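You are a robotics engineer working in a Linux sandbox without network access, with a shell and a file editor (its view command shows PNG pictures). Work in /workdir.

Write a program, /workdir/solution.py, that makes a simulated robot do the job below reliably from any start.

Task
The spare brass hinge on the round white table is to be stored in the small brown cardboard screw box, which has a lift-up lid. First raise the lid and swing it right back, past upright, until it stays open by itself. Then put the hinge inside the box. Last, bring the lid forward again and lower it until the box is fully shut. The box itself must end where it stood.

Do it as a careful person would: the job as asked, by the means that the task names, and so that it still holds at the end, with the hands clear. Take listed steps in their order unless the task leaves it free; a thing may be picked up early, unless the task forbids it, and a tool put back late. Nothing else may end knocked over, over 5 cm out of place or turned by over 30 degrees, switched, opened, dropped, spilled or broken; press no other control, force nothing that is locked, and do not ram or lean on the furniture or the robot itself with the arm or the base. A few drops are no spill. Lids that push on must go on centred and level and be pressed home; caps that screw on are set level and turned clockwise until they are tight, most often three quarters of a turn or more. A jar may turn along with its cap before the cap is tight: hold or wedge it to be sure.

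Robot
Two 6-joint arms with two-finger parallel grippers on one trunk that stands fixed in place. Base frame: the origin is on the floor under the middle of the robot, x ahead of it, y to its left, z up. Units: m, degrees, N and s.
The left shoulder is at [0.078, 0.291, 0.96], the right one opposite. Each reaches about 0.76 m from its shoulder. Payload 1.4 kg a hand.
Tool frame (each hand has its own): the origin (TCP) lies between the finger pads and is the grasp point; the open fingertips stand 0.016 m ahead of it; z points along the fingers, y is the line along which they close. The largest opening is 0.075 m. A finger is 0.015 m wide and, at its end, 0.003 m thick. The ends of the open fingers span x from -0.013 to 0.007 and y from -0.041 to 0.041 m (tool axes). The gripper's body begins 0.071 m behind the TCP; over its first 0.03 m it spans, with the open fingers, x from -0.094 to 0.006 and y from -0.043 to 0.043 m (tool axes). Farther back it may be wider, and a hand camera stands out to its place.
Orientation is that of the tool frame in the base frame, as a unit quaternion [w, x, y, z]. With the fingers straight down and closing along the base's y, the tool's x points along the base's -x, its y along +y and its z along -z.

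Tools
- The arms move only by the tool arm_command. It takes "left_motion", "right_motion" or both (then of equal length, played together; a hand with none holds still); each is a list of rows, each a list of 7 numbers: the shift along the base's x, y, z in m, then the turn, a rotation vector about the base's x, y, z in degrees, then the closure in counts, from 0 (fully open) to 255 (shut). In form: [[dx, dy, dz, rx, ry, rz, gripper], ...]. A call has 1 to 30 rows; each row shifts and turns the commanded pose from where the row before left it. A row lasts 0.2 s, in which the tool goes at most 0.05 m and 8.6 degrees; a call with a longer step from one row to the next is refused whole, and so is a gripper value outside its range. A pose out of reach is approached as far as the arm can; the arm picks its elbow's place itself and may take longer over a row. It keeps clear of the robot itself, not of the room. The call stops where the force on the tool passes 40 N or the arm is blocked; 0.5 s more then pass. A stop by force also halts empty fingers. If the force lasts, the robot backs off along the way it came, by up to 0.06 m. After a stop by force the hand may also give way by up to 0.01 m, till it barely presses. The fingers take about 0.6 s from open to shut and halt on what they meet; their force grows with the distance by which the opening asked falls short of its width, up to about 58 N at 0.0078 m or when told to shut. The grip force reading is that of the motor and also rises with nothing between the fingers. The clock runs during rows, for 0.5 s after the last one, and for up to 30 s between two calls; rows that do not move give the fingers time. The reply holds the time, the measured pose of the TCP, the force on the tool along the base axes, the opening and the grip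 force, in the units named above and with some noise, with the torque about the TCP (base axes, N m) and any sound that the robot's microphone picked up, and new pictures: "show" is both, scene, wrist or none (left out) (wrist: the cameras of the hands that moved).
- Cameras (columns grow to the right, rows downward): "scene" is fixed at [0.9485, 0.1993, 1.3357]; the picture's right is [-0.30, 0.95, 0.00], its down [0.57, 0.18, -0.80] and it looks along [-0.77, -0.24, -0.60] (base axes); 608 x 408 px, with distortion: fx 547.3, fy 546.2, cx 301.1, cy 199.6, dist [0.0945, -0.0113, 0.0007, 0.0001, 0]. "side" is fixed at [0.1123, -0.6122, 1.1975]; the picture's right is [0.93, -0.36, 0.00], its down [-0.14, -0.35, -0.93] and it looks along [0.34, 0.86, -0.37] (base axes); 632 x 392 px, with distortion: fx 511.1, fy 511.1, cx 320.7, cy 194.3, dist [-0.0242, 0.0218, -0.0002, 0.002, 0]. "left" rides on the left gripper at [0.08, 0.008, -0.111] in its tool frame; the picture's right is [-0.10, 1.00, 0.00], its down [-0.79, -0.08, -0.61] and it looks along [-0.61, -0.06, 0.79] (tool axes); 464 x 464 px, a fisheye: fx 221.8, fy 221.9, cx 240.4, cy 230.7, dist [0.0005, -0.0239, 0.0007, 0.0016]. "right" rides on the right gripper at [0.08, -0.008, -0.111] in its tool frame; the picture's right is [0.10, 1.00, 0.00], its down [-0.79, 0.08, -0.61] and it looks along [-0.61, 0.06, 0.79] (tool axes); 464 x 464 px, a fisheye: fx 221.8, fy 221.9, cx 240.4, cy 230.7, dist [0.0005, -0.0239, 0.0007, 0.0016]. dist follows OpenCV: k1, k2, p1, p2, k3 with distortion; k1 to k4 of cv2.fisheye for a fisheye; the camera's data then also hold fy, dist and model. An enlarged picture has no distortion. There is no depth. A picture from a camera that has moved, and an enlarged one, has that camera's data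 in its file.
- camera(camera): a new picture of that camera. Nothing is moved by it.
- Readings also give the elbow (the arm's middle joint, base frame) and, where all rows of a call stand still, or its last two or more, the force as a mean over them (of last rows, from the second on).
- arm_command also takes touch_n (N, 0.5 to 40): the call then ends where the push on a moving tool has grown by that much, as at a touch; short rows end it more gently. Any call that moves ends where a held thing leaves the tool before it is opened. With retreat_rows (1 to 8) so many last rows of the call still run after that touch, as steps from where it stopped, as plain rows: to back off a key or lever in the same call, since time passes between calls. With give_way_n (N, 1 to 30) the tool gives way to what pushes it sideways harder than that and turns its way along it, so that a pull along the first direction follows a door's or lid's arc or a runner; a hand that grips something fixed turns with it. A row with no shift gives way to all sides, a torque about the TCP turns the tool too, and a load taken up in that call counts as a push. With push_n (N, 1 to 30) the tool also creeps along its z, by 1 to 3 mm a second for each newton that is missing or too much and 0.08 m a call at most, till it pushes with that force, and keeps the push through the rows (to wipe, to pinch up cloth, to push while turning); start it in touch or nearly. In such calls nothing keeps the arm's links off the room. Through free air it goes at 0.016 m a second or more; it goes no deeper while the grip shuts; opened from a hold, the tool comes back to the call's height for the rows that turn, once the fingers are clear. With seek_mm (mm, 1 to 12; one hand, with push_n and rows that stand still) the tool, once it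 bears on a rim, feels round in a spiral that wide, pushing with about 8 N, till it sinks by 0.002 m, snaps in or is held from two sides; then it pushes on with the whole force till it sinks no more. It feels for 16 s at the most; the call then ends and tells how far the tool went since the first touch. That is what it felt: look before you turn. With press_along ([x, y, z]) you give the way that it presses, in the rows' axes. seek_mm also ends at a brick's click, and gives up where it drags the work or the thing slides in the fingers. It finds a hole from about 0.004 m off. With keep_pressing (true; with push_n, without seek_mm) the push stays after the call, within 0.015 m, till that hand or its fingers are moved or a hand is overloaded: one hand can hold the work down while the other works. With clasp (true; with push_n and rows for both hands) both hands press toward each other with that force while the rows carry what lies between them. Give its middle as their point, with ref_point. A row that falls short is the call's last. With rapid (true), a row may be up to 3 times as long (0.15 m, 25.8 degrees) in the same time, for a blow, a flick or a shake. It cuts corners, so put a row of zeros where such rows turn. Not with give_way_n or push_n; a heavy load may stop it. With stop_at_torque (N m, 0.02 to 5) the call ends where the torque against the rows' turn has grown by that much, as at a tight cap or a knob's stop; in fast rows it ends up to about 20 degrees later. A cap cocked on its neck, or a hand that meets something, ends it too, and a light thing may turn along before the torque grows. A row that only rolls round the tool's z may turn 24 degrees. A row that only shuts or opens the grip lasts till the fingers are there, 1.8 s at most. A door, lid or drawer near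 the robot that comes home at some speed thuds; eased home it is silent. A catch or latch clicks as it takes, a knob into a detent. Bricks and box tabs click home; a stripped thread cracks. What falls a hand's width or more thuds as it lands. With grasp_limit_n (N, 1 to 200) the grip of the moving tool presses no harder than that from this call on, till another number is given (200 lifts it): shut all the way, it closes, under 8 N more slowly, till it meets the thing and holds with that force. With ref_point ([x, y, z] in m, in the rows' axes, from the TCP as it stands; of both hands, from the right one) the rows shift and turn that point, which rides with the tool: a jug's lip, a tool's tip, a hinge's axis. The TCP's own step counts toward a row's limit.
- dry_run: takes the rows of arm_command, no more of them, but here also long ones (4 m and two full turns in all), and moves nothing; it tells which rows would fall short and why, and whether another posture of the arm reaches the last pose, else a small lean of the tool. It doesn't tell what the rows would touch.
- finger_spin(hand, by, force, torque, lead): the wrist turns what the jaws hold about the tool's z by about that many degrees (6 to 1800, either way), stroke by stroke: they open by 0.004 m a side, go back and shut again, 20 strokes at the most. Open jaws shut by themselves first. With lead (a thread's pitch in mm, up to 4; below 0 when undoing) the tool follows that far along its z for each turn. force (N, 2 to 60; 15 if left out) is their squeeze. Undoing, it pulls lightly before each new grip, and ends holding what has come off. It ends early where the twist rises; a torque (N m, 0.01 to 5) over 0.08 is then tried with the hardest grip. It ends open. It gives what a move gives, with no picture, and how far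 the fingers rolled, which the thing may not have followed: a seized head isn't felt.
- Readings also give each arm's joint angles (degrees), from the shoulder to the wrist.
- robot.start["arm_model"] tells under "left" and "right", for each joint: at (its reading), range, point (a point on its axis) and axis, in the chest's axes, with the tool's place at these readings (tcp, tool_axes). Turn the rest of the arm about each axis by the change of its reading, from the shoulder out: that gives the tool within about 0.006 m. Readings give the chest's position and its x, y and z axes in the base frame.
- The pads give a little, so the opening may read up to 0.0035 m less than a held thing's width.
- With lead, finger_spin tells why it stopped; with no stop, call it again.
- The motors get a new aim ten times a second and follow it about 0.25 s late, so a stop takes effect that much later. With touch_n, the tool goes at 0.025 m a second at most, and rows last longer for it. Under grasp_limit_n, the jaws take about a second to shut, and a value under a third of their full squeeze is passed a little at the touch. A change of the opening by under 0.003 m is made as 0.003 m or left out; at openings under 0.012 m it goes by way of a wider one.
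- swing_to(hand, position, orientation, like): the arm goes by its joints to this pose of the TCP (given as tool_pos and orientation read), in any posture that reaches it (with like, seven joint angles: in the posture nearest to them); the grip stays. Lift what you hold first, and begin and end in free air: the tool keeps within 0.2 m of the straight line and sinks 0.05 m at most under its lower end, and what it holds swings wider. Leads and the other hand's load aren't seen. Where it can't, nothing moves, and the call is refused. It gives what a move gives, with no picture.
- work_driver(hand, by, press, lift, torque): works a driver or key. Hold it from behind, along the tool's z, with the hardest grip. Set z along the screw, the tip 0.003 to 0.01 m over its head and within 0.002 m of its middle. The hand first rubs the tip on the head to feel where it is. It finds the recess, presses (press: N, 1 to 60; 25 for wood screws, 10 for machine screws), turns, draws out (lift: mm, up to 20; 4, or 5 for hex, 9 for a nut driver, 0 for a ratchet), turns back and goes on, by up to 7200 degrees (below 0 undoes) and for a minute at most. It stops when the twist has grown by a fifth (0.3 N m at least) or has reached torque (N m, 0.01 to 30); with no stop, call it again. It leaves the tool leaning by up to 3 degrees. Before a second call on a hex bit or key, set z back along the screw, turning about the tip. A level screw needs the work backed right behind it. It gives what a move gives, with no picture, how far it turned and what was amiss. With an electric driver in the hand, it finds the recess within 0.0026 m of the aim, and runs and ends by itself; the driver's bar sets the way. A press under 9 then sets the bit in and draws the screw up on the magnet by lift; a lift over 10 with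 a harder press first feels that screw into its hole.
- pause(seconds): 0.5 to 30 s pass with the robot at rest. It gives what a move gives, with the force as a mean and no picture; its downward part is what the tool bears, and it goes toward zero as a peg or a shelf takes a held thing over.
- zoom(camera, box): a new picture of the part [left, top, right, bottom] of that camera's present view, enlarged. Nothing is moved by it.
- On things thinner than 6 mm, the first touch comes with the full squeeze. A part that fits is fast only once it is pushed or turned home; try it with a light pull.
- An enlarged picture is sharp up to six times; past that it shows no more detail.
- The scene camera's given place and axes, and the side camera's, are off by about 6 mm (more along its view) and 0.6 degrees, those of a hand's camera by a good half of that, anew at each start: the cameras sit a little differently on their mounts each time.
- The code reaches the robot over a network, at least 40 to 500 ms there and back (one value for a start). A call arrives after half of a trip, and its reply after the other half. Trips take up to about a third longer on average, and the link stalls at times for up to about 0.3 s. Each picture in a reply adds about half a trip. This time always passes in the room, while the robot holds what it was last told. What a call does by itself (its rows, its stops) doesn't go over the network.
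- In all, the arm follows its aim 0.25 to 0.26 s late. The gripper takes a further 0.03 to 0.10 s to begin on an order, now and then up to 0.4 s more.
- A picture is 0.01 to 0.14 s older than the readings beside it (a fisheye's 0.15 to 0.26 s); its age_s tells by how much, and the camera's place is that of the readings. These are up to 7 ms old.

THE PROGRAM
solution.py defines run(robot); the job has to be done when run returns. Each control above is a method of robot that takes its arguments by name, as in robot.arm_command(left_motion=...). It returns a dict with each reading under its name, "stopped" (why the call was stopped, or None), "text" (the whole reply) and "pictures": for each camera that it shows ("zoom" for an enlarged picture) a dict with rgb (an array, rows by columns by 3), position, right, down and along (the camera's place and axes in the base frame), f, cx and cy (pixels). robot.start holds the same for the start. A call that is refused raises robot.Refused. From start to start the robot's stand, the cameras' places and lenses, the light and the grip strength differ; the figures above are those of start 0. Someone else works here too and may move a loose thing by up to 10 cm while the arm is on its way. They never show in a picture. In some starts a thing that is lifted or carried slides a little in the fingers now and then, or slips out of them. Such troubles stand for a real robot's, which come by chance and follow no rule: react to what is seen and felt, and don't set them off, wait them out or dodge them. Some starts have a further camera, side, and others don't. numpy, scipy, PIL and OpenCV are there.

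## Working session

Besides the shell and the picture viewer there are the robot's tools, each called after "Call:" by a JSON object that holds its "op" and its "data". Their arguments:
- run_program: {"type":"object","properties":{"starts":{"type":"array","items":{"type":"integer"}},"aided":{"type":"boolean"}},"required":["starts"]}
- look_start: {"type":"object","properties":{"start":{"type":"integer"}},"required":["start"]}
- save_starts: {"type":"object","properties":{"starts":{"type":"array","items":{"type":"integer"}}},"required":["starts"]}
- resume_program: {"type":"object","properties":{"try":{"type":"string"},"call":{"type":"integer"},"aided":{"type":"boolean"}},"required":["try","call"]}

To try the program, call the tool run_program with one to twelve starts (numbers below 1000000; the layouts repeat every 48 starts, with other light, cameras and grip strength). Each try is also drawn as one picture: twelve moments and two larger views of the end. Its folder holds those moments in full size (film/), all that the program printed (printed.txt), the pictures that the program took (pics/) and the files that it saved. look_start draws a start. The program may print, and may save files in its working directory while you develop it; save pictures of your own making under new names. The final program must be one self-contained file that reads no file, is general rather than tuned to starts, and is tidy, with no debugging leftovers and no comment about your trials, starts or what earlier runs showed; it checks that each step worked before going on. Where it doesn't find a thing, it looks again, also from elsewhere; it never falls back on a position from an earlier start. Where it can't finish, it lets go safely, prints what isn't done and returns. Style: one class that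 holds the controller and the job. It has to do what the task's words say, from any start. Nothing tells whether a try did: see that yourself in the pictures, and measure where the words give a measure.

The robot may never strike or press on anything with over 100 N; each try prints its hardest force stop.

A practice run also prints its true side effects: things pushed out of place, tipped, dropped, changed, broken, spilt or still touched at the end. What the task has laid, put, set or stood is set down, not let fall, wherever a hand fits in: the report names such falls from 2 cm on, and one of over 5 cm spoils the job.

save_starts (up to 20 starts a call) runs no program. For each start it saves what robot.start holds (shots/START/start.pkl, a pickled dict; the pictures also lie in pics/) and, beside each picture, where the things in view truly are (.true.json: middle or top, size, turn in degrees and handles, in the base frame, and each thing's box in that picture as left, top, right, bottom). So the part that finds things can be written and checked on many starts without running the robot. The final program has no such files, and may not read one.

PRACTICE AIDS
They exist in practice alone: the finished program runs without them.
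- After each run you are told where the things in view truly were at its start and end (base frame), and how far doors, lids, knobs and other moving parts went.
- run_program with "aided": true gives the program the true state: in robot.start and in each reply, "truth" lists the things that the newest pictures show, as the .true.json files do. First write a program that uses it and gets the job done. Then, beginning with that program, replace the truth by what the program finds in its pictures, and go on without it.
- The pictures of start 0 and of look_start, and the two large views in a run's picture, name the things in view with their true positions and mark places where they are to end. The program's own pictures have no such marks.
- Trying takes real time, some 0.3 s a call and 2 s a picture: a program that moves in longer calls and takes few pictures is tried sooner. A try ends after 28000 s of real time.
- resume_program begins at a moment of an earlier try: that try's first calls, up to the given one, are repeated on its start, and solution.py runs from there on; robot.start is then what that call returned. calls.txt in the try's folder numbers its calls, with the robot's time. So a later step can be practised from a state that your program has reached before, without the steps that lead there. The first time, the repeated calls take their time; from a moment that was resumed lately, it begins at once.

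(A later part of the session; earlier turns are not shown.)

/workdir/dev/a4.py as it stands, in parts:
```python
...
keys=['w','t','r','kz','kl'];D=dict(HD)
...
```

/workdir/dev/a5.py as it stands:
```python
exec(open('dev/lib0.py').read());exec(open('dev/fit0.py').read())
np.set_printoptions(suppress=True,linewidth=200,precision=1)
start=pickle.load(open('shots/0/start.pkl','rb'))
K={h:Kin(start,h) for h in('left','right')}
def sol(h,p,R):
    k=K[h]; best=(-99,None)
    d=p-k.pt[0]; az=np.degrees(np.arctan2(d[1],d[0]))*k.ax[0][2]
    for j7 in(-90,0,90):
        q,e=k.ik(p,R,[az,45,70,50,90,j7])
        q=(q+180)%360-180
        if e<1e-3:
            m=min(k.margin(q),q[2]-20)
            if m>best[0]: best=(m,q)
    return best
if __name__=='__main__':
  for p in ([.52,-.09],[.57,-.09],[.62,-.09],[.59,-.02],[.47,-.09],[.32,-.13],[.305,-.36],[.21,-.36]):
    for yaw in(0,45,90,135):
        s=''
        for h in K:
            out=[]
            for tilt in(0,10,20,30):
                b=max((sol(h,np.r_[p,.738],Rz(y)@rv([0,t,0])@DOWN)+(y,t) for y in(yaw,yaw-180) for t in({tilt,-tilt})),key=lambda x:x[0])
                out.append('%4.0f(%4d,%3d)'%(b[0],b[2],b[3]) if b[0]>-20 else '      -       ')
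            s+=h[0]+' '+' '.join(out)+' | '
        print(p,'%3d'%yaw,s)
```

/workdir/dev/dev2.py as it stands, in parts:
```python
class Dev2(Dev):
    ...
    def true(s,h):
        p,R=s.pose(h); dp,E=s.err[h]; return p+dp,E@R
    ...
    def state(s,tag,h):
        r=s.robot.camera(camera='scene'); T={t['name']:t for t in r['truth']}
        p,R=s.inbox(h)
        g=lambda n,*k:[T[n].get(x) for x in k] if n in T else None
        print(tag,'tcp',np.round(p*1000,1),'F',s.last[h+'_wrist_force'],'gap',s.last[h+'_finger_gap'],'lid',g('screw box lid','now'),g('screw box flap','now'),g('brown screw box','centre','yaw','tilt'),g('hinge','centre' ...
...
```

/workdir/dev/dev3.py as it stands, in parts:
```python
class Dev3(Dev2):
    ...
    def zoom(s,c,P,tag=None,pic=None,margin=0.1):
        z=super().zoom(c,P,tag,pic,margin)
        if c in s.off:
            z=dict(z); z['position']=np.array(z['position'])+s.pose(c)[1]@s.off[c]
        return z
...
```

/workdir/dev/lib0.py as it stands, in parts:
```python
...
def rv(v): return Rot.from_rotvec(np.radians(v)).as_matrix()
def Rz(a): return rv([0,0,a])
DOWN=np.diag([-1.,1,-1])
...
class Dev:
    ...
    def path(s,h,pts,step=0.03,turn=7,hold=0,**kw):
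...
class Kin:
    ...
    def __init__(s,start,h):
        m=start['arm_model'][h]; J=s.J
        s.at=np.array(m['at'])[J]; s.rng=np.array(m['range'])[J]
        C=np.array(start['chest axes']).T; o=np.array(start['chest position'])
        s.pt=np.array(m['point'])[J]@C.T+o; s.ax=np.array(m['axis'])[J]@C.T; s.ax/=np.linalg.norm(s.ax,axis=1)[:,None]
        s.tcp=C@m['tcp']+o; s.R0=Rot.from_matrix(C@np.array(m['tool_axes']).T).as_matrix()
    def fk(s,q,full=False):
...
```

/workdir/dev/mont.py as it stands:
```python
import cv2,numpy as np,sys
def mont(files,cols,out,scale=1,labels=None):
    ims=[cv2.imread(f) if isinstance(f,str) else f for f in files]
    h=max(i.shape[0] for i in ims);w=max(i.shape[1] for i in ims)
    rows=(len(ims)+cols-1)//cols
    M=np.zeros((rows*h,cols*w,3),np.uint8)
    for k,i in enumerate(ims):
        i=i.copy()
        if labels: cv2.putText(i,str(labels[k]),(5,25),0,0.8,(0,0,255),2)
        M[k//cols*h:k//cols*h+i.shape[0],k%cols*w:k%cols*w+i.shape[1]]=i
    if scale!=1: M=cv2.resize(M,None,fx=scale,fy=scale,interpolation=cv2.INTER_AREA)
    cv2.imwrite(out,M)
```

```bash
cd /workdir; head -8 runs/009_start3/printed.txt | cut -c1-160; cat > dev/snaps.py <<'EOF'
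import sys,pickle;sys.path.insert(0,'dev')
from mont import mont
L=[l for l in pickle.load(open(sys.argv[1]+'/log.pkl','rb')) if l['tag'] in sys.argv[2].split(',')]
sel=eval('L['+sys.argv[3]+']') if len(sys.argv)>3 else L
mont([l['pic']['rgb'][...,::-1] for l in sel],int(sys.argv[4]) if len(sys.argv)>4 else 3,'pics/m0.png',float(sys.argv[5]) if len(sys.argv)>5 else .7)
print(len(L))
EOF
python3 dev/snaps.py runs/009_start3 snap -9: 3 .75; cp pics/m0.png pics/m1.png; python3 dev/snaps.py runs/009_start3 snap,box :6 3 .6
```

```text
calib left [-11.8  -0.3   5.8] 4.98 [4.6, 3.7]
look left 0.85 [-4.7 -4.4 -3.9] [ 1.8  2.1 -0.4]
look left 0.95 [-2.5 -1.7 -5.4] [2.  2.2 0.1]
pre tcp [53.9 71.9 74.7] F [-2.1, 0.0, 1.8] gap 0.0749 lid [-0.0] [4.0] [[0.41, 0.07, 0.745], 120.0, 0] [[0.47, -0.076, 0.723], 90.0, 0]
in tcp [50.7 38.4 76.9] F [-1.9, 0.8, 0.8] gap 0.0749 lid [-0.0] [4.0] [[0.41, 0.07, 0.745], 120.0, 0] [[0.47, -0.076, 0.723], 90.0, 0]
look left 0.94 [-1.7 -0.7 -7.1] [2.5 2.1 0.2]
5 tcp [47.3 41.3 92. ] F [2.3, 1.0, -2.9] gap 0.0749 lid [0.0] [4.1] [[0.41, 0.07, 0.745], 120.0, 0] [[0.47, -0.076, 0.723], 90.0, 0]
15 tcp [ 46.2  40.6 105.7] F [1.6, -0.1, -5.1] gap 0.0749 lid [1.0] [1.8] [[0.41, 0.07, 0.745], 120.0, 0] [[0.47, -0.076, 0.723], 90.0, 0]
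17
20
```

View /workdir/pics/m1.png

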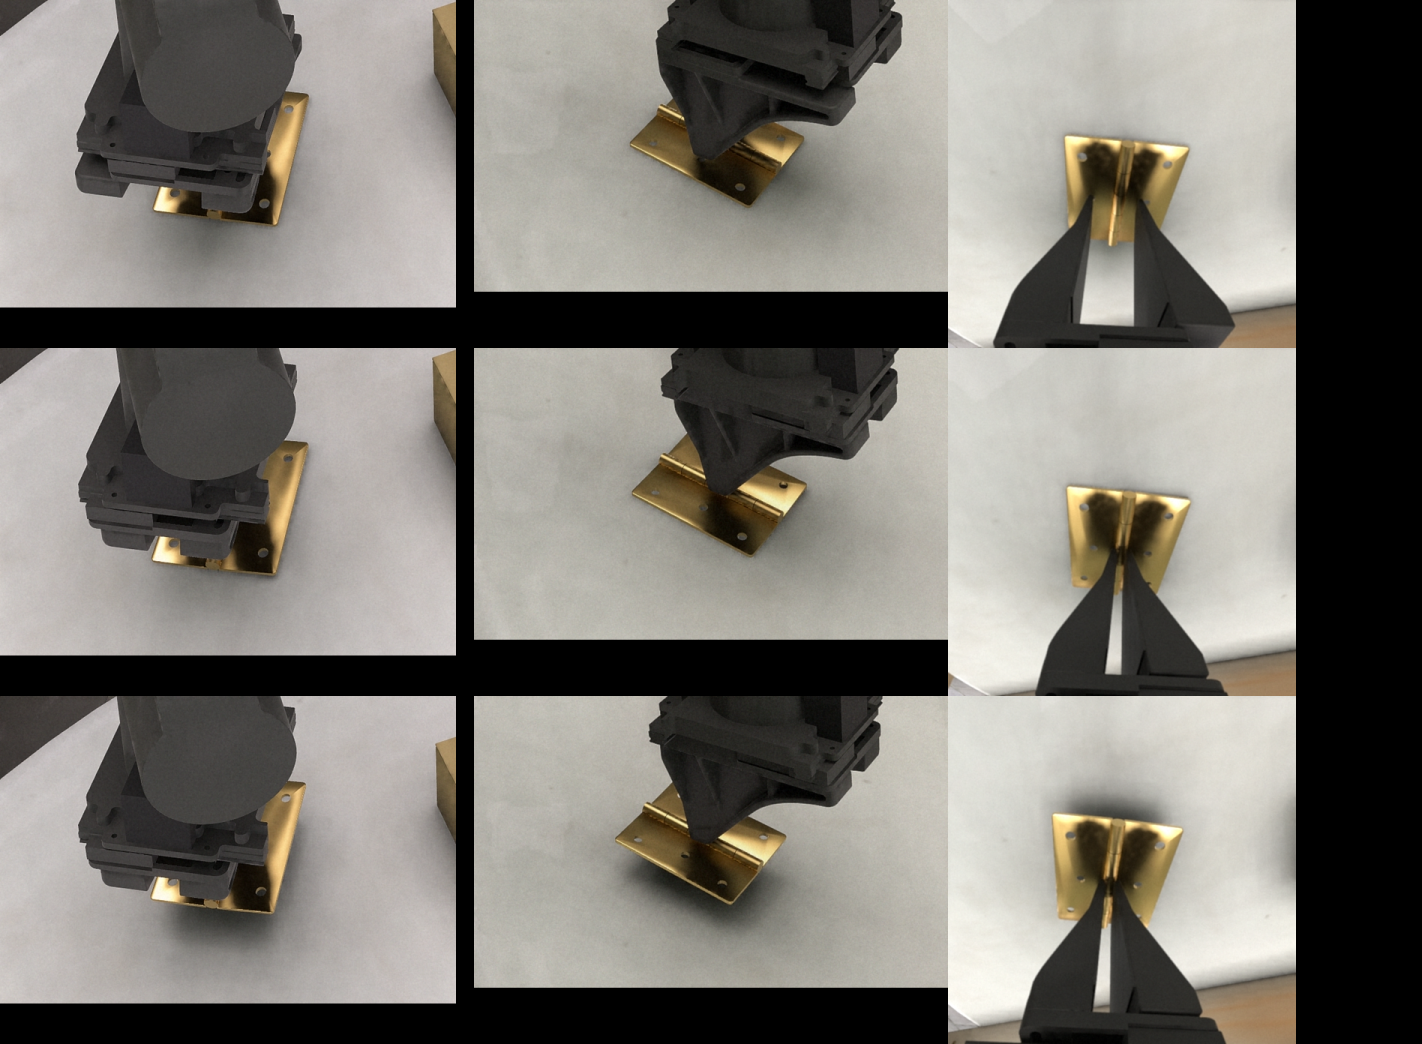

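View /workdir/pics/m0.png

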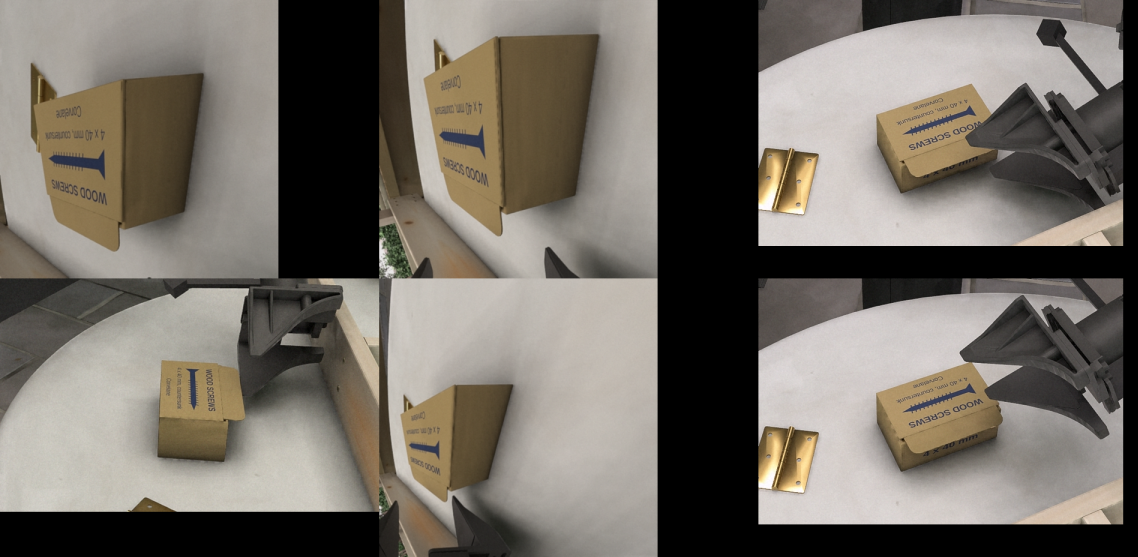

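```bash
cd /workdir; python3 dev/snaps.py runs/009_start3 tips,hinge : 5 .7
```

```text
5
```

View /workdir/pics/m0.png

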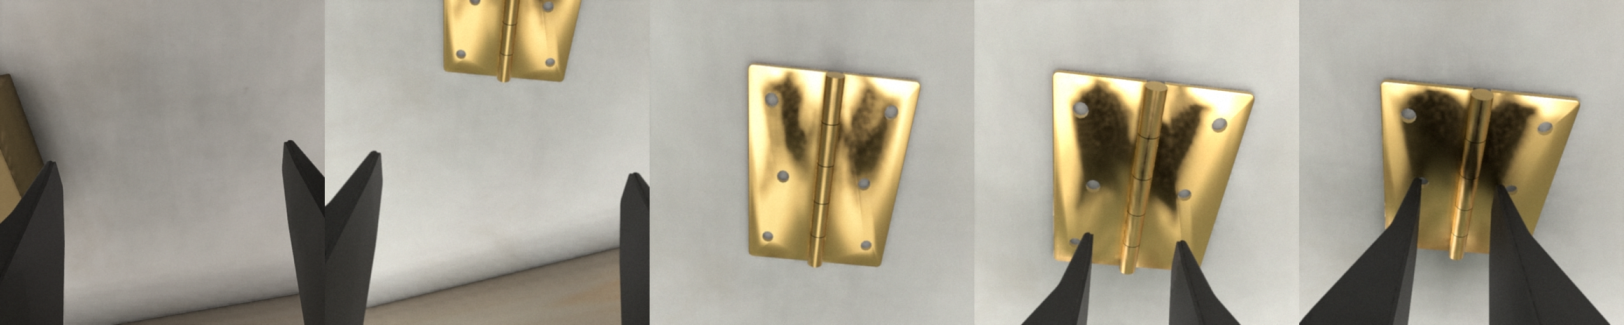

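```bash
cd /workdir; python3 dev/a4.py 2>&1 | tail -1; cat > dev/a8.py <<'EOF'
exec(open('dev/a5.py').read().split("if __name__")[0])
print(start['arm_model']['left']['range'],start['arm_model']['left']['at'],start['arm_model']['right']['range'], start['pictures']['left'].keys(), start['pictures']['scene'].keys())
LAY=((0,[.46,.07,.72],30),(1,[.375,-.205,.72],-15),(2,[.36,.02,.72],30),(3,[.41,.07,.72],30))
for st,c,fr in LAY:
  B=Rz(fr);print('layout',st)
  h='left'
  for th in(55,65,72):
      s=''
      for yaw in(-10,0,8,15):
        R=B@Rz(yaw)@rv([-th,0,0])@DOWN
        sg=np.sign(R[2,1]); T=np.array([0,-sg*.0375,.016])
        m=[sol(h,np.array(c)+B@[x,y,z]-R@T,R) for x,y,z in((.047,.075,.038),(-.035,.04,.125),(-.1,.04,.09),(-.095,.075,.065))]
        s+=' '.join('%3.0f'%a[0] for a in m)+' |'
      print(' lid',h[0],th,s,m[3][1])
EOF
python3 dev/a8.py
```

```text
{'w': np.float64(30.41844604855955), 't': np.float64(-2.7117388562036684), 'r': np.float64(2.540528002549222), 'kz': np.float64(0.761682265054215), 'kl': np.float64(37.44421153294809)} 1.9228684532197322
[[-148.0, 173.0], [-88.0, 118.0], [0.0, 0.0], [2.0, 175.0], [-88.0, 88.0], [2.0, 178.0], [-118.0, 118.0]] [25.93, 7.18, 0.0, 92.12, 80.81, 89.66, 25.98] [[-148.0, 173.0], [-88.0, 118.0], [0.0, 0.0], [2.0, 175.0], [-88.0, 88.0], [2.0, 178.0], [-118.0, 118.0]] dict_keys(['position', 'right', 'down', 'along', 'f', 'cx', 'cy', 'fy', 'dist', 'model', 'age_s', 'rgb']) dict_keys(['position', 'right', 'down', 'along', 'f', 'cx', 'cy', 'fy', 'dist', 'model', 'age_s', 'rgb'])
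layout 0
 lid l 55  38  44  38  32 | 44  45  31  25 | 49  39  27  21 | 45  36  24  17 | [ 22.4  20.2 157.7 -50.8  71.7  76.6]
 lid l 65  28  36  31  27 | 35  37  24  20 | 42  32  20  15 | 33  27  17   9 | [ 20.3  32.8 163.1 -78.7  67.7  79. ]
 lid l 72  22  31  28  23 | 30  33  15   7 | 26  27   7  -4 | 17  23   2 -12 | [  18.8   45.7  164.3 -100.1   65.2   81.4]
layout 1
 lid l 55 -99  33  38  37 | 11  42  44  42 | 35  47  50  47 | 47  52  55  52 | [ 44.4  38.9 114.7 -18.5  54.1  59.6]
 lid l 65 -99  27  29  27 | 27  33  36  33 | 34  40  43  39 | 40  46  50  46 | [ 42.1  42.2 121.  -38.4  47.7  64.9]
 lid l 72 -99  21  23  20 | 23  28  31  28 | 29  35  39  35 | 36  42  38  34 | [ 40.7  46.6 123.8 -53.9  43.8  70.2]
layout 2
 lid l 55  37  31  21  13 | 30  25  16   9 | 25  22  14   6 | 21  19  13   5 | [ 49.4  16.4 170.3 -61.7  93.6  92.5]
 lid l 65  33  23  14   8 | 26  17  10  -2 | 15  13   7  -9 |  7  11   6 -12 | [  50.    40.   175.2 -100.2   94.5   92.1]
 lid l 72  28  19   3 -13 |  9  13  -7 -28 | -3   9 -11 -36 |-12   6 -13 -40 | [  50.4   61.5  174.7 -128.1   95.1   91.7]
layout 3
 lid l 55  38  40  26  20 | 43  33  20  14 | 36  28  16  10 | 32  24  14   7 | [ 28.1  16.5 168.3 -58.6  76.2  80.1]
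 lid l 65  28  33  20  15 | 35  25  13   9 | 32  20   9   2 | 23  16   7  -6 | [ 26.   37.2 173.3 -94.2  72.8  81.7]
 lid l 72  22  29  17  10 | 29  21   3  -9 | 16  16  -5 -23 |  5  12 -11 -33 | [  24.6   56.8  173.2 -120.9   70.6   83.4]
```

```bash
cd /workdir; cat > dev/sol.py <<'EOF'
"""Open the screw box, lay the brass hinge in it and shut it again.

Box and hinge are located by fitting their outlines to enlarged pictures. A fixed camera gives
the first estimate; a hand's own camera, calibrated on its fingertips, corrects that arm's
readings before every contact. Poses are 4 x 4 matrices, lengths metres, angles degrees.
"""
import itertools
from types import SimpleNamespace

import cv2
import numpy as np
from numpy.linalg import inv, norm
from scipy.ndimage import gaussian_filter1d, map_coordinates
from scipy.spatial.transform import Rotation

SIDES = {'left': 1, 'right': -1}
UP = np.array([0.0, 0.0, 1.0])

# Arm and gripper; points are in the tool frame.
DOWN = np.diag([-1.0, 1.0, -1.0])
JOINTS = [0, 1, 3, 4, 5, 6]
JOINT_LAG = np.array([0.25, 0.9, 0.55, 0.45, 0.4, 0.3])  # friction keeps joints this far behind
STRAIGHT_ELBOW = 20
FULL_GAP = 0.075
TIP_AHEAD = 0.016
TIP_HALF_WIDTH = 0.0075
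TIP_CORNER = np.array([0.0065, 0.039, 0.0155])  # outermost point of an open finger, as pictured

# Box frame: origin in the middle of its base, x toward the flap, y along the lid's fold.
BOX_HALF_WIDTH, BOX_HALF_LENGTH, BOX_HEIGHT = 0.035, 0.0582, 0.05
LID_PIVOT = np.array([-0.035, 0.0, 0.0514])
LID_LENGTH, CARD = 0.0647, 0.0012
FLAP_LENGTH, FLAP_HALF_WIDTH, FLAP_CORNER = 0.0236, 0.0533, 0.009
LID_ANGLES = (0, 15, 35, 60, 90, 120, 145)
LID_BACK, LID_OPEN, LID_SHUT = 143, 136, 2
SCREWS_DEPTH = 0.007

# Hinge frame: origin in the middle of its underside, x along the knuckle.
HINGE_HALF_LENGTH, HINGE_HALF_WIDTH, LEAF, KNUCKLE_RADIUS = 0.038, 0.0305, 0.002, 0.0035


def turn(x=0.0, y=0.0, z=0.0):
    return cv2.Rodrigues(np.radians([x, y, z]))[0]


def turn_vector(rotation):
    return Rotation.from_matrix(rotation[:3, :3]).as_rotvec(degrees=True)


def turn_between(a, b):
    return Rotation.align_vectors([b / norm(b)], [a / norm(a)])[0].as_matrix()


def frame(place=(0, 0, 0), rotation=np.eye(3)):
    pose = np.eye(4)
    pose[:3, :3], pose[:3, 3] = rotation, place
    return pose


def shift(x=0.0, y=0.0, z=0.0):
    return frame((x, y, z))


def apply(pose, points):
    return np.asarray(points) @ pose[:3, :3].T + pose[:3, 3]


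def levelled(pose):
    return frame(pose[:3, 3], turn_between(pose[:3, 2], UP) @ pose[:3, :3])


def apart(a, b):
    """Distance and angle between two poses."""
    return norm(a[:3, 3] - b[:3, 3]), norm(turn_vector(a @ inv(b)))


def prism(polygon, low, high):
    return np.array([[x, y, z] for z in (low, high) for x, y in polygon])


def mirrored(half):
    return [(x, side * y) for x, y in half for side in (1, -1)]


def box_shape(lid, flap=0.0):
    """Body, lid and flap as convex solids."""
    body = prism(mirrored([(-BOX_HALF_WIDTH, BOX_HALF_LENGTH), (BOX_HALF_WIDTH, BOX_HALF_LENGTH)]),
                 0, BOX_HEIGHT)
    top = prism(mirrored([(0, BOX_HALF_LENGTH), (LID_LENGTH, BOX_HALF_LENGTH)]), -CARD / 2, CARD / 2)
    corner = [(FLAP_LENGTH + FLAP_CORNER * (np.cos(a) - 1), FLAP_HALF_WIDTH + FLAP_CORNER * (np.sin(a) - 1))
              for a in np.radians([0, 30, 60, 90])]
    tab = prism(mirrored([(0, FLAP_HALF_WIDTH)] + corner), -CARD / 2, CARD / 2)
    lid_pose = frame(LID_PIVOT, turn(y=-lid))
    return [body, apply(lid_pose, top), apply(lid_pose @ frame((LID_LENGTH, 0, 0), turn(y=flap)), tab)]


def hinge_shape():
    """Leaves and knuckle as convex solids."""
    leaves = prism(mirrored([(-HINGE_HALF_LENGTH, HINGE_HALF_WIDTH), (HINGE_HALF_LENGTH, HINGE_HALF_WIDTH)]),
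                   0, LEAF)
    ring = [(KNUCKLE_RADIUS * np.cos(a), KNUCKLE_RADIUS * (1 + np.sin(a))) for a in np.radians(range(0, 360, 45))]
    return [leaves, prism(ring, -HINGE_HALF_LENGTH, HINGE_HALF_LENGTH)[:, [2, 0, 1]]]


def camera_pose(picture):
    return frame(picture['position'], np.array([picture['right'], picture['down'], picture['along']]).T)


def project(picture, points):
    """Pixels of points given in the camera's frame."""
    x = points[:, :2] / np.maximum(points[:, 2:], 1e-3)
    r = norm(x, axis=1, keepdims=True) + 1e-9
    if picture.get('model') == 'fisheye':
        a = np.arctan(r)
        x = x * a / r * np.polyval([*picture['dist'][::-1], 1], a * a)
    elif picture.get('model') == 'radial':
        x = x * np.polyval([picture['dist'][1], picture['dist'][0], 1], np.minimum(r * r, 1))
    return x * [picture['f'], picture.get('fy', picture['f'])] + [picture['cx'], picture['cy']]


def sight_line(picture, pixel):
    """Unit direction of a pixel of an enlarged picture, in the camera's frame."""
    line = np.array([pixel[0] - picture['cx'], pixel[1] - picture['cy'], picture['f']])
    return line / norm(line)


def analyse(picture, pose):
    """A picture taken from a pose, balanced on the white table, with brownness and brightness."""
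    image = cv2.GaussianBlur(picture['rgb'].astype(np.float32), (0, 0), 0.7)
    bright = image.mean(2)
    brown = (image[..., 0] - image[..., 2]) / (bright + 8)
    table = bright >= np.percentile(bright, 70)
    table &= abs(brown - np.percentile(brown[table], 25)) < 0.05
    image /= np.maximum(np.median(image[table], 0), 1)
    bright = image.mean(2)
    brown = (image[..., 0] - image[..., 2]) / (bright + 0.05)
    return SimpleNamespace(picture=picture, pose=pose, image=image, bright=bright, brown=brown,
                           mask=(brown > 0.3) & (bright > 0.12))


def pixels(view, pose, points):
    return project(view.picture, apply(inv(view.pose) @ pose, points))


def blobs(view, gap):
    """Hulls of the brown patches that lie on the table, the best surrounded first."""
    patch = np.ones((gap, gap), np.uint8)
    mask = cv2.morphologyEx(view.mask.astype(np.uint8), cv2.MORPH_CLOSE, patch)
    table = (abs(view.brown) < 0.18) & (view.bright > 0.45)
    found = []
    for contour in cv2.findContours(mask, cv2.RETR_LIST, cv2.CHAIN_APPROX_SIMPLE)[0]:
        hull = cv2.convexHull(contour)
        if cv2.contourArea(contour, oriented=True) < -6 * gap ** 2:
            near = cv2.dilate(cv2.fillConvexPoly(np.zeros_like(mask), hull, 1), patch)
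            share = table[cv2.dilate(near, patch) > near]
            if share.size and share.mean() > 0.45:
                found.append((share.mean(), hull))
    return [hull for _, hull in sorted(found, key=lambda item: -item[0])]


def blob_poses(view, hull, solids):
    """Upright poses, one for each heading, in which the solids have the blob's place and size."""
    def measure(polygon):
        m = cv2.moments(polygon)
        return sight_line(view.picture, (m['m10'] / m['m00'], m['m01'] / m['m00'])), np.sqrt(m['m00'])

    line, size = measure(hull)
    corners = np.concatenate(solids)
    for heading in range(0, 360, 15):
        place = line * 0.5
        for _ in range(3):
            pose = frame(apply(view.pose, place), turn(z=heading))
            own_line, own_size = measure(cv2.convexHull(pixels(view, pose, corners).astype(np.float32)))
            place = turn_between(own_line, line) @ place * own_size / size
        yield frame(apply(view.pose, place), turn(z=heading))


def align(view, pose, solids, reach):
    """Slide the silhouette by up to reach pixels onto the brown area; gives score and pose."""
    evidence = np.where(view.mask, 1, np.where(view.bright < 0.25, 0, -1)).astype(np.float32)[::2, ::2]
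    shape = np.zeros(evidence.shape, np.uint8)
    for solid in solids:
        cv2.fillConvexPoly(shape, cv2.convexHull(np.round(pixels(view, pose, solid) / 2).astype(np.int32)), 1)
    template = 1.5 * shape - 0.5 * cv2.dilate(shape, np.ones((15, 15), np.uint8))
    scores = cv2.matchTemplate(np.pad(evidence, reach // 2), template.astype(np.float32), cv2.TM_CCORR)
    row, column = np.unravel_index(scores.argmax(), scores.shape)
    middle = apply(inv(view.pose) @ pose, np.concatenate(solids).mean(0))
    offset = np.array([2 * column - reach, 2 * row - reach, 0]) * middle[2] / view.picture['f']
    return scores.max(), view.pose @ frame(rotation=turn_between(middle, middle + offset)) @ inv(view.pose) @ pose


def outline(solids):
    """Samples on the joint outline of projected solids: weights of their corners, outward normals."""
    hulls, first = [], 0
    for corners in solids:
        order = cv2.convexHull(corners.astype(np.float32), returnPoints=False).ravel()
        starts = corners[order]
        sides = np.roll(starts, -1, 0) - starts
        normals = sides[:, ::-1] * [1, -1] / (norm(sides, axis=1, keepdims=True) + 1e-9)
        normals *= np.sign(((starts - starts.mean(0)) * normals).sum())
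        hulls.append((order + first, starts, sides, normals))
        first += len(corners)
    unit, weights, outward = np.eye(first), [], []
    for hull in hulls:
        for i, j, start, side, normal in zip(hull[0], np.roll(hull[0], -1), *hull[1:]):
            count = int(min(norm(side), 1500) / 5)
            along = (np.arange(count)[:, None] + 0.5) / max(count, 1)
            for other in hulls:
                if other is not hull:
                    beyond = (start + along * side + 0.2 * normal) @ other[3].T - (other[1] * other[3]).sum(1)
                    along = along[beyond.max(1) > 0]
            weights.extend((1 - along) * unit[i] + along * unit[j])
            outward.extend([normal] * len(along))
    return np.reshape(weights, (-1, first)), np.reshape(outward, (-1, 2))


def find_edges(view, points, normals, reach):
    """Distance along each normal to a step from brown to table, and whether there is one."""
    steps = np.arange(-reach - 5, reach + 5.01, 0.5)
    lines = (points[:, None] + steps[None, :, None] * normals[:, None]).T[::-1].transpose(0, 2, 1)
    brown, *colour = (map_coordinates(layer, lines, order=1, mode='nearest')
                      for layer in (view.brown, *view.image.transpose(2, 0, 1)))
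    colour = np.stack(colour, -1)
    brown = np.clip((brown - 0.15) / 0.25, 0, 1)
    drop = gaussian_filter1d(brown[:, :-12] - brown[:, 12:], 1.5, axis=1)
    drop = (drop * (1 - 0.3 * (steps[6:-6] / (reach + 2)) ** 2))[:, 4:-4]
    rows, best = np.arange(len(points)), drop.argmax(1) + 10
    profile = colour[rows[:, None], best[:, None] + np.arange(-7, 8)]
    profile = profile - profile[:, -1:]
    inside = (profile * profile[:, :1]).sum(2) / ((profile[:, :1] ** 2).sum(2) + 1e-9)
    distance = steps[best - 7] + (np.clip(inside, 0, 1).sum(1) - 0.5) / 2
    edge = points + distance[:, None] * normals
    framed = (edge > 4).all(1) & (edge < np.array(view.brown.shape[::-1]) - 5).all(1)
    return distance, framed & (drop.max(1) > 0.5) & (colour[rows, best + 9].mean(1) > 0.33)


def fit_outline(view, shape, pose, angles, spread):
    """Fit a pose, and the shape's own angles, to the edges; spread is how far each may stray."""
    middle = np.concatenate(shape(*angles)).mean(0)

    def varied(x):
        rotation = turn(*x[:3])
        return pose @ frame(middle - rotation @ middle + x[3:6] / 1000, rotation), np.add(angles, x[6:])

    def solids(x):
        moved, own = varied(x)
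        return [pixels(view, moved, solid) for solid in shape(*own)]

    x, firmness = np.zeros(len(spread)), np.diag(1.0 / np.square(spread))
    for reach in (30, 20, 12, 6, 4, 4):
        weights, normals = outline(solids(x))
        if len(weights) < 20:
            return None
        points = weights @ np.concatenate(solids(x))
        distance, seen = find_edges(view, points, normals, reach)
        slopes = np.stack([((weights @ np.concatenate(solids(x + 0.01 * unit)) - points) * normals).sum(1) / 0.01
                           for unit in np.eye(len(x))], 1)
        change, scale = np.zeros(len(x)), reach / 5
        for _ in range(8):
            trust = seen / (scale ** 2 + (distance - slopes @ change) ** 2) / 2
            change = np.linalg.solve(slopes.T @ (trust[:, None] * slopes) + firmness,
                                     slopes.T @ (trust * distance) - firmness @ x)
        x += change
    pose, angles = varied(x)
    tolerance = max(1.2, 0.0005 * view.picture['f'] / norm(pose[:3, 3] - view.pose[:3, 3]))
    agreeing = seen & (abs(distance - slopes @ change) < tolerance)
    return SimpleNamespace(pose=pose, angles=angles, count=agreeing.sum(), share=agreeing.mean(),
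                           purity=agreeing.sum() / max(seen.sum(), 1))


def best_fit(view, shape, guesses, spread, reach):
    """Fit the most promising of several (pose, angles) guesses."""
    ranked = sorted(((*align(view, pose, shape(*angles), reach), angles) for pose, angles in guesses),
                    key=lambda guess: -guess[0])
    fits = [fit_outline(view, shape, pose, angles, spread) for _, pose, angles in ranked[:4]]
    return max(filter(None, fits), key=lambda fit: fit.count * fit.purity, default=None)


def fingertip_pixels(picture, expected):
    """The outermost pixel of either dark finger, or None unless both stand clear and bright-backed."""
    bright = cv2.GaussianBlur(picture['rgb'].max(2).astype(np.float32), (0, 0), 0.8)
    across = (expected[1] - expected[0]) / (2000 * TIP_CORNER[1])
    upward = np.array([across[1], -across[0]])
    columns, rows = np.arange(-16, 16, 0.1), np.arange(18, -24, -0.1)
    tips = []
    for centre in expected:
        grid = (centre + columns[None, :, None] * across + rows[:, None, None] * upward).astype(np.float32)
        patch = cv2.remap(bright, grid, None, cv2.INTER_LINEAR, borderMode=cv2.BORDER_REPLICATE)
        dark, light = np.percentile(patch[-40:], 10), np.percentile(patch[:150], 60)
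        labels = cv2.connectedComponents((patch < (dark + light) / 2).astype(np.uint8))[1]
        finger = labels == np.bincount(labels[-1], minlength=2)[1:].argmax() + 1
        top = np.argmax(finger.sum(1) >= 5)
        if light < 1.5 * dark or not 0 < top < len(rows) - 12 or not 28 <= finger[top + 12].sum() <= 48:
            return None
        tips.append(centre + columns[finger[top + 12]].mean() * across + rows[top] * upward)
    return tips


class HingeJob:
    """Controller of both arms and their cameras, and the job itself."""

    def __init__(self, robot):
        self.robot = robot
        self.state = robot.start
        self.lenses = robot.start['pictures']
        self.fixed_cameras = [name for name in self.lenses if name not in SIDES]
        self.arms = {hand: self.describe_arm(hand) for hand in SIDES}
        self.box = self.hinge = self.box_camera = None
        self.lid = 0.0

    # ---- Kinematics, in the frame of the arms' readings

    def describe_arm(self, hand):
        model = self.state['arm_model'][hand]
        chest = frame(self.state['chest position'], np.transpose(self.state['chest axes']))
        axes = np.array(model['axis'])[JOINTS] @ chest[:3, :3].T
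        limits = np.array(model['range'], float)[JOINTS]
        limits[2, 0] = STRAIGHT_ELBOW
        tool = chest @ frame(model['tcp'], np.transpose(model['tool_axes']))
        return SimpleNamespace(
            rest=np.array(model['at'])[JOINTS], limits=limits, axes=axes / norm(axes, axis=1, keepdims=True),
            points=apply(chest, model['point'])[JOINTS], tool=frame(tool[:3, 3], turn(*turn_vector(tool))),
            aim=self.reading(hand), gap=FULL_GAP, offset=np.zeros(3), twist=np.eye(3), calibrated=False,
            mount=inv(self.reading(hand)) @ camera_pose(self.lenses[hand]), mount_error=np.zeros(3))

    def reading(self, hand):
        rotation = Rotation.from_quat(np.roll(self.state[f'{hand}_orientation'], -1))
        return frame(self.state[f'{hand}_tool_pos'], rotation.as_matrix())

    def forward(self, hand, angles):
        """Tool pose at these joint angles, and its Jacobian."""
        arm = self.arms[hand]
        link, axes, points = np.eye(4), [], []
        for axis, point, angle in zip(arm.axes, arm.points, angles - arm.rest):
            axes.append(link[:3, :3] @ axis)
            points.append(apply(link, point))
            rotation = turn(*axis * angle)
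            link = link @ frame(point - rotation @ point, rotation)
        pose = link @ arm.tool
        return pose, np.hstack([np.cross(axes, pose[:3, 3] - points), 0.3 * np.array(axes)]).T

    def solve(self, hand, pose, seed=None):
        """Joint angles for a pose, and how far they keep from their limits (negative: out of reach)."""
        angles = np.array(self.state[f'{hand}_joint angles'])[JOINTS] if seed is None else seed
        for _ in range(40):
            reached, jacobian = self.forward(hand, angles)
            error = np.r_[pose[:3, 3] - reached[:3, 3], 0.3 * np.radians(turn_vector(pose @ inv(reached)))]
            if norm(error) < 2e-5:
                break
            change = np.degrees(np.linalg.solve(jacobian.T @ jacobian + 1e-4 * np.eye(6), jacobian.T @ error))
            angles = (angles + change * min(1, 20 / abs(change).max()) + 180) % 360 - 180
        low, high = self.arms[hand].limits.T
        return angles, min(*(angles - low), *(high - angles)) if norm(error) < 1e-3 else -90

    def margin(self, hand, *poses):
        """The least room that any joint has left in these true poses."""
        return min(self.solve(hand, self.as_read(hand, pose), self.arms[hand].rest)[1] for pose in poses)

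    # ---- Motion; poses are true ones, that is, corrected by the hand's last look

    def tool(self, hand):
        arm, pose = self.arms[hand], self.reading(hand)
        return frame(pose[:3, 3] + arm.offset, arm.twist @ pose[:3, :3])

    def as_read(self, hand, pose):
        arm = self.arms[hand]
        return frame(pose[:3, 3] - arm.offset, arm.twist.T @ pose[:3, :3])

    def send(self, hand, aims, rest=1):
        """Command the arm through these aims; a stop on the way raises RuntimeError."""
        arm = self.arms[hand]
        closure = round(255 * (1 - arm.gap / FULL_GAP))
        rows = []
        for aim in aims:
            row = np.r_[aim[:3, 3] - arm.aim[:3, 3], turn_vector(aim @ inv(arm.aim))]
            count = 1 + int(max(norm(row[:3]) / 0.045, norm(row[3:]) / 8))
            rows += [[*(row / count).tolist(), closure]] * count
            arm.aim = aim
        rows += [[0, 0, 0, 0, 0, 0, closure]] * rest
        for first in range(0, len(rows), 30):
            self.state = self.robot.arm_command(**{f'{hand}_motion': rows[first:first + 30]})
            if self.state['stopped'] or any('out of reach' in key for key in self.state):
                arm.aim = self.reading(hand)
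                raise RuntimeError(f"the {hand} arm stopped: {self.state['stopped'] or 'out of reach'}")

    def follow(self, hand, poses, step=0.025):
        """Go along straight lines through the poses, leading each joint by its friction."""
        here = self.reading(hand)
        angles = self.solve(hand, here)[0]
        lead = self.solve(hand, self.arms[hand].aim, angles)[0] - angles
        aims = []
        for pose in poses:
            goal, first = self.as_read(hand, pose), angles
            last, room = self.solve(hand, goal, first)
            if room < -STRAIGHT_ELBOW / 2:
                raise RuntimeError(f'a pose is beyond the reach of the {hand} arm')
            count = 1 + int(max(apart(goal, here)[0] / step, abs(last - first).max() / 6))
            for part in np.arange(1, count + 1) / count:
                seed = first + part * (last - first)
                between = frame((here + part * (goal - here))[:3, 3], self.forward(hand, seed)[0][:3, :3])
                change = self.solve(hand, between, seed)[0] - angles
                way = np.sign(change)
                lead = np.where(abs(change) > 0.07, way * np.clip(way * lead, 0.7 * JOINT_LAG, 2 * JOINT_LAG),
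                                lead - change)
                angles = angles + change
                aims.append(self.forward(hand, angles + lead)[0])
            here = goal
        self.send(hand, aims)

    def settle(self, hand, pose, within=0.0015, step=0.01, tries=5):
        """Go to a pose and correct until the tool is there; tells whether it is."""
        for _ in range(tries):
            self.follow(hand, [pose], step)
            if apart(self.tool(hand), pose)[0] < within:
                return True
        return False

    def grip(self, hand, gap):
        self.arms[hand].gap = gap
        self.send(hand, [], rest=6)
        return self.state[f'{hand}_finger_gap']

    def rise(self, hand, height=0.16):
        """Lift the hand straight up, as far as it reaches, to this height over the table."""
        pose = self.tool(hand)
        lift = self.box[2, 3] + height - pose[2, 3] if self.box is not None else 0
        while lift > 0.01 and self.margin(hand, shift(z=lift) @ pose) < 0:
            lift -= 0.02
        if lift > 0.01:
            self.follow(hand, [shift(z=lift) @ pose], 0.015)

    def park(self, hand):
        """Take the hand up and to its own side, clear of the work and of the cameras' view."""
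        shoulder = self.arms[hand].points[1]
        pose = frame(shoulder + [0.2, SIDES[hand] * 0.06, 0.04], DOWN)
        if apart(self.tool(hand), pose)[0] > 0.04:
            self.rise(hand)
            self.follow(hand, [pose])

    # ---- Seeing

    def eye(self, camera):
        """True pose of a camera."""
        if camera not in SIDES:
            return camera_pose(self.lenses[camera])
        arm = self.arms[camera]
        return self.tool(camera) @ frame(arm.mount_error) @ arm.mount

    def view_of(self, camera, picture):
        pose = camera_pose(picture)
        if camera in SIDES:
            pose = self.tool(camera) @ frame(self.arms[camera].mount_error) @ inv(self.reading(camera)) @ pose
        return analyse(picture, pose)

    def enlarge(self, camera, spots, border):
        """An enlarged view round these pixels, or None if they lie outside the camera's picture."""
        low, high = spots.min(0), spots.max(0)
        room = (high - low).max() * (0.5 + border)
        size = self.lenses[camera]['rgb'].shape[1::-1]
        low, high = (np.clip((low + high) / 2 + way * room, 0, size).astype(int) for way in (-1, 1))
        if (high - low).min() < max(room, 12):
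            return None
        reply = self.robot.zoom(camera=camera, box=[*low.tolist(), *high.tolist()])
        return self.view_of(camera, reply['pictures']['zoom'])

    def aim_at(self, camera, pose, points, border):
        return self.enlarge(camera, project(self.lenses[camera], apply(inv(self.eye(camera)) @ pose, points)), border)

    def calibrate(self, hand, spot):
        """Measure where the hand's camera really sits, from the fingertips seen against the table."""
        arm = self.arms[hand]
        if arm.calibrated:
            return
        arm.gap = FULL_GAP
        tips = np.array([TIP_CORNER * [1, -1, 1], TIP_CORNER])
        toward_shoulder = (arm.points[1] - spot) * [1, 1, 0]
        heading = turn_between(-toward_shoulder, np.array([1.0, 0, 0])).T
        for back, aside in itertools.product((0.05, 0.09, 0.01), (0, 0.04, -0.04)):
            pose = frame(spot + heading @ [-back, aside * SIDES[hand], 0.15], heading @ DOWN)
            if self.margin(hand, pose) < 5:
                continue
            self.follow(hand, [pose])
            self.send(hand, [], rest=3)
            view = self.aim_at(hand, self.tool(hand), tips, 0.22)
            found = fingertip_pixels(view.picture, pixels(view, self.tool(hand), tips))
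            if found is None:
                continue
            eye = inv(self.tool(hand)) @ view.pose
            lines = [eye[:3, :3] @ sight_line(view.picture, pixel) for pixel in found]
            across = [np.eye(3) - np.outer(line, line) for line in lines]
            misses = np.concatenate([plane @ (tip - eye[:3, 3]) for plane, tip in zip(across, tips)])
            error = np.linalg.lstsq(np.vstack(across), misses, rcond=None)[0]
            if norm(np.vstack(across) @ error - misses) < 0.0007 and norm(error) < 0.022:
                arm.mount_error, arm.calibrated = error, True
                return
        raise RuntimeError(f'the {hand} camera did not show its fingertips clearly')

    def correct(self, hand, seen, true):
        """Correct an arm's readings so that a thing seen at one pose lies at its true one."""
        arm, tool = self.arms[hand], true @ inv(seen) @ self.tool(hand)
        arm.offset = tool[:3, 3] - self.reading(hand)[:3, 3]
        arm.twist = tool[:3, :3] @ self.reading(hand)[:3, :3].T

    def search(self, camera, shape, angles):
        """Look for a thing anywhere in a camera's picture."""
        whole = self.view_of(camera, self.robot.camera(camera=camera)['pictures'][camera])
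        lean = 4 if camera in SIDES else 0.7
        spread = [lean, lean, 15, 30, 30, 30] + [4] * len(angles)
        for hull in blobs(whole, 5)[:6]:
            view = self.enlarge(camera, hull[:, 0], 0.3)
            for near in sorted(blobs(view, 15), key=cv2.contourArea)[-1:] if view else []:
                guesses = [(pose, angles) for pose in blob_poses(view, near, shape(*angles))]
                fit = best_fit(view, shape, guesses, spread, 20)
                if fit and fit.share > 0.55 and fit.purity > 0.7 and fit.pose[2, 2] > 0.98:
                    yield fit

    def track(self, camera, shape, pose, choices=((),), stray=(4, 20)):
        """Look for a thing near a pose, which may be off by about stray (degrees, millimetres)."""
        corners = np.concatenate([solid for angles in choices for solid in shape(*angles)])
        view = self.aim_at(camera, pose, corners, 0.1 + stray[1] / 100)
        if view is None:
            return None
        reach = 2 * int(stray[1] / 1000 * view.picture['f'] / norm(pose[:3, 3] - view.pose[:3, 3]) + 1)
        spread = [stray[0]] * 3 + [stray[1]] * 3 + [20] * len(choices[0])
        fit = best_fit(view, shape, [(pose, angles) for angles in choices], spread, reach)
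        return fit if fit and fit.share > 0.35 and fit.purity > 0.65 else None

    def viewpoints(self):
        """The cameras to search with: as they stand, with the arms out of the way, then from elsewhere."""
        yield from [*self.fixed_cameras, *SIDES]
        for hand in SIDES:
            self.park(hand)
        yield from [*self.fixed_cameras, *SIDES]
        for hand, side in SIDES.items():
            for ahead, inward in ((0.25, 0.12), (0.36, 0.22), (0.36, 0.0)):
                self.follow(hand, [frame(self.arms[hand].points[1] + [ahead, -side * inward, 0], DOWN)])
                yield hand
            self.park(hand)

    def find_box(self):
        for camera in self.viewpoints():
            for fit in self.search(camera, box_shape, (self.lid,)):
                self.box, self.box_camera = levelled(fit.pose), camera
                return
        raise RuntimeError('the box was not found')

    def find_hinge(self):
        """Look for the hinge on the table; tells whether it lies there."""
        for camera in self.viewpoints():
            for fit in self.search(camera, hinge_shape, ()):
                if abs(fit.pose[2, 3] - self.box[2, 3]) < 0.04:
                    self.hinge = levelled(fit.pose)
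                    self.hinge[2, 3] = self.box[2, 3]
                    return True
        return False

    def see_box(self, hand, lids=None, stray=(4, 20)):
        """Correct a hand by a look at the box and measure the lid's angle; tells whether that worked."""
        fit = self.track(hand, box_shape, self.box, [(lid,) for lid in lids or [self.lid]], stray)
        if fit:
            self.correct(hand, fit.pose, self.box)
            self.lid = fit.angles[0]
        return bool(fit)

    def see_hinge(self, hand, stray=(4, 20)):
        """Correct a hand by a look at the hinge on the table; tells whether it still lies where it did."""
        fit = self.track(hand, hinge_shape, self.hinge, stray=stray)
        if not fit or fit.pose[2, 2] < 0.98 or apart(fit.pose, self.hinge)[1] > 12:
            return False
        self.correct(hand, fit.pose, self.hinge)
        return True

    # ---- The lid

    def finger_pose(self, plan, angle, opening, out=0.0):
        """Pose of the open hand whose lower finger, coming from one end of the box, touches the lid.

        It opens the lid from under the flap and shuts it by the lid's own outer face.
        """
        side = SIDES[plan.hand]
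        lean = np.interp(angle, (60, 150), plan.leans)
        rotation = turn(z=side * np.interp(angle, (60, 150), (5, 0))) @ turn(x=-side * lean) @ DOWN
        edge = [TIP_HALF_WIDTH if opening else -TIP_HALF_WIDTH, side * FULL_GAP / 2, TIP_AHEAD]
        radius = np.interp(angle, (0, 30), (0.0775, 0.073)) if opening else 0.054
        touch = LID_PIVOT + turn(y=-angle) @ [radius, side * (0.042 + out), 0]
        return self.box @ frame(touch - rotation @ edge, rotation)

    def plan_lid(self):
        """Choose the hand, and how flat it lies in front of and behind the box."""
        def rating(plan):
            poses = [self.finger_pose(plan, angle, opening, out) for out in (0, 0.05)
                     for angle, opening in ((-10, True), (80, True), (LID_BACK, True), (LID_BACK + 25, False))]
            return min(self.margin(plan.hand, *poses), 9) + sum(plan.leans) / 20 + 0.01 * SIDES[plan.hand]

        return max((SimpleNamespace(hand=hand, leans=leans) for hand in SIDES
                    for leans in ((70, 68), (70, 62), (68, 55), (62, 50), (55, 42))), key=rating)

    def swing_lid(self, plan, opening):
        """One stroke of the lid from its present angle to wide open or shut, measured afterwards."""
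        hand = plan.hand
        self.calibrate(hand, apply(self.box, (0, SIDES[hand] * 0.19, 0)))
        self.arms[hand].gap = FULL_GAP
        first = self.lid - 10 if opening else self.lid + 24
        last = LID_BACK if opening else -1
        self.rise(hand)
        self.follow(hand, [shift(z=0.08) @ self.finger_pose(plan, first, opening, 0.07),
                           shift(z=0.03) @ self.finger_pose(plan, first, opening, 0.07)])
        if not self.see_box(hand):
            raise RuntimeError('the box was not seen where it was expected')
        self.settle(hand, self.finger_pose(plan, first, opening, 0.035), 0.003)
        if not self.see_box(hand, stray=(2, 8)):
            raise RuntimeError('the box was not seen from close by')
        self.settle(hand, self.finger_pose(plan, first, opening, 0.025))
        self.settle(hand, self.finger_pose(plan, first, opening), 0.003, 0.005)
        arc = np.linspace(first, last, 2 + int(abs(last - first) / 4))[1:]
        self.follow(hand, [self.finger_pose(plan, angle, opening) for angle in arc])
        self.settle(hand, self.finger_pose(plan, last, opening), tries=2)
        clear = last - 15 if opening else last + 20
        self.follow(hand, [self.finger_pose(plan, clear, opening), self.finger_pose(plan, clear, opening, 0.06)], 0.01)
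        self.follow(hand, [self.finger_pose(plan, 70, True, 0.07)])
        if not self.see_box(hand, LID_ANGLES):
            raise RuntimeError('the lid was not seen after its stroke')

    def move_lid(self, opening):
        for _ in range(4):
            plan = self.plan_lid()
            self.park('left' if plan.hand == 'right' else 'right')
            self.swing_lid(plan, opening)
            if self.lid > LID_OPEN if opening else self.lid < LID_SHUT:
                return
        raise RuntimeError(f'the lid stands at {self.lid:.0f} degrees')

    # ---- The hinge

    def plan_transfer(self):
        """Choose the hand, its pose on the knuckle (hinge frame) and the hinge's pose in the box."""
        plans = []
        for hand, heading, pitch in itertools.product(SIDES, (0, 180), (0, 10, -10, 20, -20, 30, -30)):
            rotation = turn(z=heading) @ turn(y=-pitch) @ DOWN
            grasp = frame(LEAF * UP - rotation @ [0.005 * np.sign(pitch), 0, TIP_AHEAD], rotation)
            room = self.margin(hand, self.hinge @ grasp, shift(z=0.08) @ self.hinge @ grasp)
            for way, roll in itertools.product((90, -90), (0, 5, 10)) if room > 0 else ():
                bed = frame(rotation=turn(y=-roll) @ turn(z=way))
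                least = min(room, self.margin(hand, self.box @ bed @ grasp, shift(z=0.08) @ self.box @ bed @ grasp))
                plans.append(SimpleNamespace(hand=hand, grasp=grasp, bed=bed, room=least,
                                             rating=min(least, 12) + least / 50 - abs(pitch) / 5 - roll / 4))
        return max(plans, key=lambda plan: plan.rating, default=None)

    def held_pose(self, plan, grasp):
        """The hand's pose in the frame of the hinge that it holds, or None if it holds none."""
        hand = plan.hand
        if not 0.002 < self.state[f'{hand}_finger_gap'] < 0.011:
            return None
        fit = self.track(hand, hinge_shape, self.tool(hand) @ inv(grasp), stray=(3, 6))
        return inv(fit.pose) @ self.tool(hand) if fit else None

    def pick_hinge(self, plan):
        hand = plan.hand
        self.calibrate(hand, self.hinge[:3, 3])
        self.rise(hand)
        self.arms[hand].gap = 0.028
        self.follow(hand, [self.hinge @ plan.grasp @ shift(z=-0.10)])
        for height, stray in ((0.04, (4, 20)), (0.012, (2, 8)), (0.008, (2, 5))):
            if not self.see_hinge(hand, stray):
                raise RuntimeError('the hinge no longer lay where it had been seen')
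            self.settle(hand, shift(z=height) @ self.hinge @ plan.grasp, 0.002)
        for _ in range(2):
            self.follow(hand, [shift(z=-0.004) @ self.hinge @ plan.grasp], 0.004)
        self.grip(hand, 0)
        self.follow(hand, [shift(z=0.04) @ self.hinge @ plan.grasp], 0.008)
        grasp = self.held_pose(plan, plan.grasp)
        if grasp is None:
            raise RuntimeError('the hinge did not come up with the hand')
        return grasp

    def put_hinge(self, plan, grasp):
        hand = plan.hand

        def over_box(height, along=0.0):
            return self.box @ shift(0, along, height) @ plan.bed @ grasp

        rim = BOX_HEIGHT + HINGE_HALF_WIDTH * abs(plan.bed[2, 1])
        beside = 0.11 * np.sign(apply(inv(self.box), self.tool(hand)[:3, 3])[1])
        self.follow(hand, [over_box(rim + 0.015, beside)], 0.015)
        grasp = self.held_pose(plan, grasp)
        if grasp is None:
            raise RuntimeError('the hinge was lost on the way')
        self.settle(hand, over_box(rim + 0.025), 0.003)
        if not self.see_box(hand):
            raise RuntimeError('the box was not seen past the hinge')
        self.settle(hand, over_box(rim + 0.008))
        if not self.see_box(hand, stray=(1.5, 5)):
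            raise RuntimeError('the box was not seen past the hinge')
        self.settle(hand, over_box(rim + 0.004), 0.001)
        for depth in (0.004, 0.012, 0.022, 0.032):
            self.follow(hand, [over_box(rim - depth)], 0.004)
        for _ in range(2):
            self.follow(hand, [over_box(rim - BOX_HEIGHT + SCREWS_DEPTH - 0.003)], 0.004)
        self.grip(hand, 0.015)
        self.follow(hand, [over_box(rim + 0.02)], 0.008)
        self.rise(hand)

    def store_hinge(self):
        if not self.find_hinge():
            raise RuntimeError('the hinge was not found')
        plan = self.plan_transfer()
        self.park('left' if plan.hand == 'right' else 'right')
        self.put_hinge(plan, self.pick_hinge(plan))

    def run(self):
        self.find_box()
        self.move_lid(opening=True)
        self.store_hinge()
        self.move_lid(opening=False)
        for hand in SIDES:
            self.park(hand)


def run(robot):
    HingeJob(robot).run()
EOF
cat > dev/dbg.py <<'EOF'


# ======== development wrapper ========
import pickle, traceback, time
np.set_printoptions(suppress=True, linewidth=200, precision=1)
LOG = []
_best_fit = best_fit
def best_fit(view, shape, guesses, spread, reach):
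    fit = _best_fit(view, shape, guesses, spread, reach)
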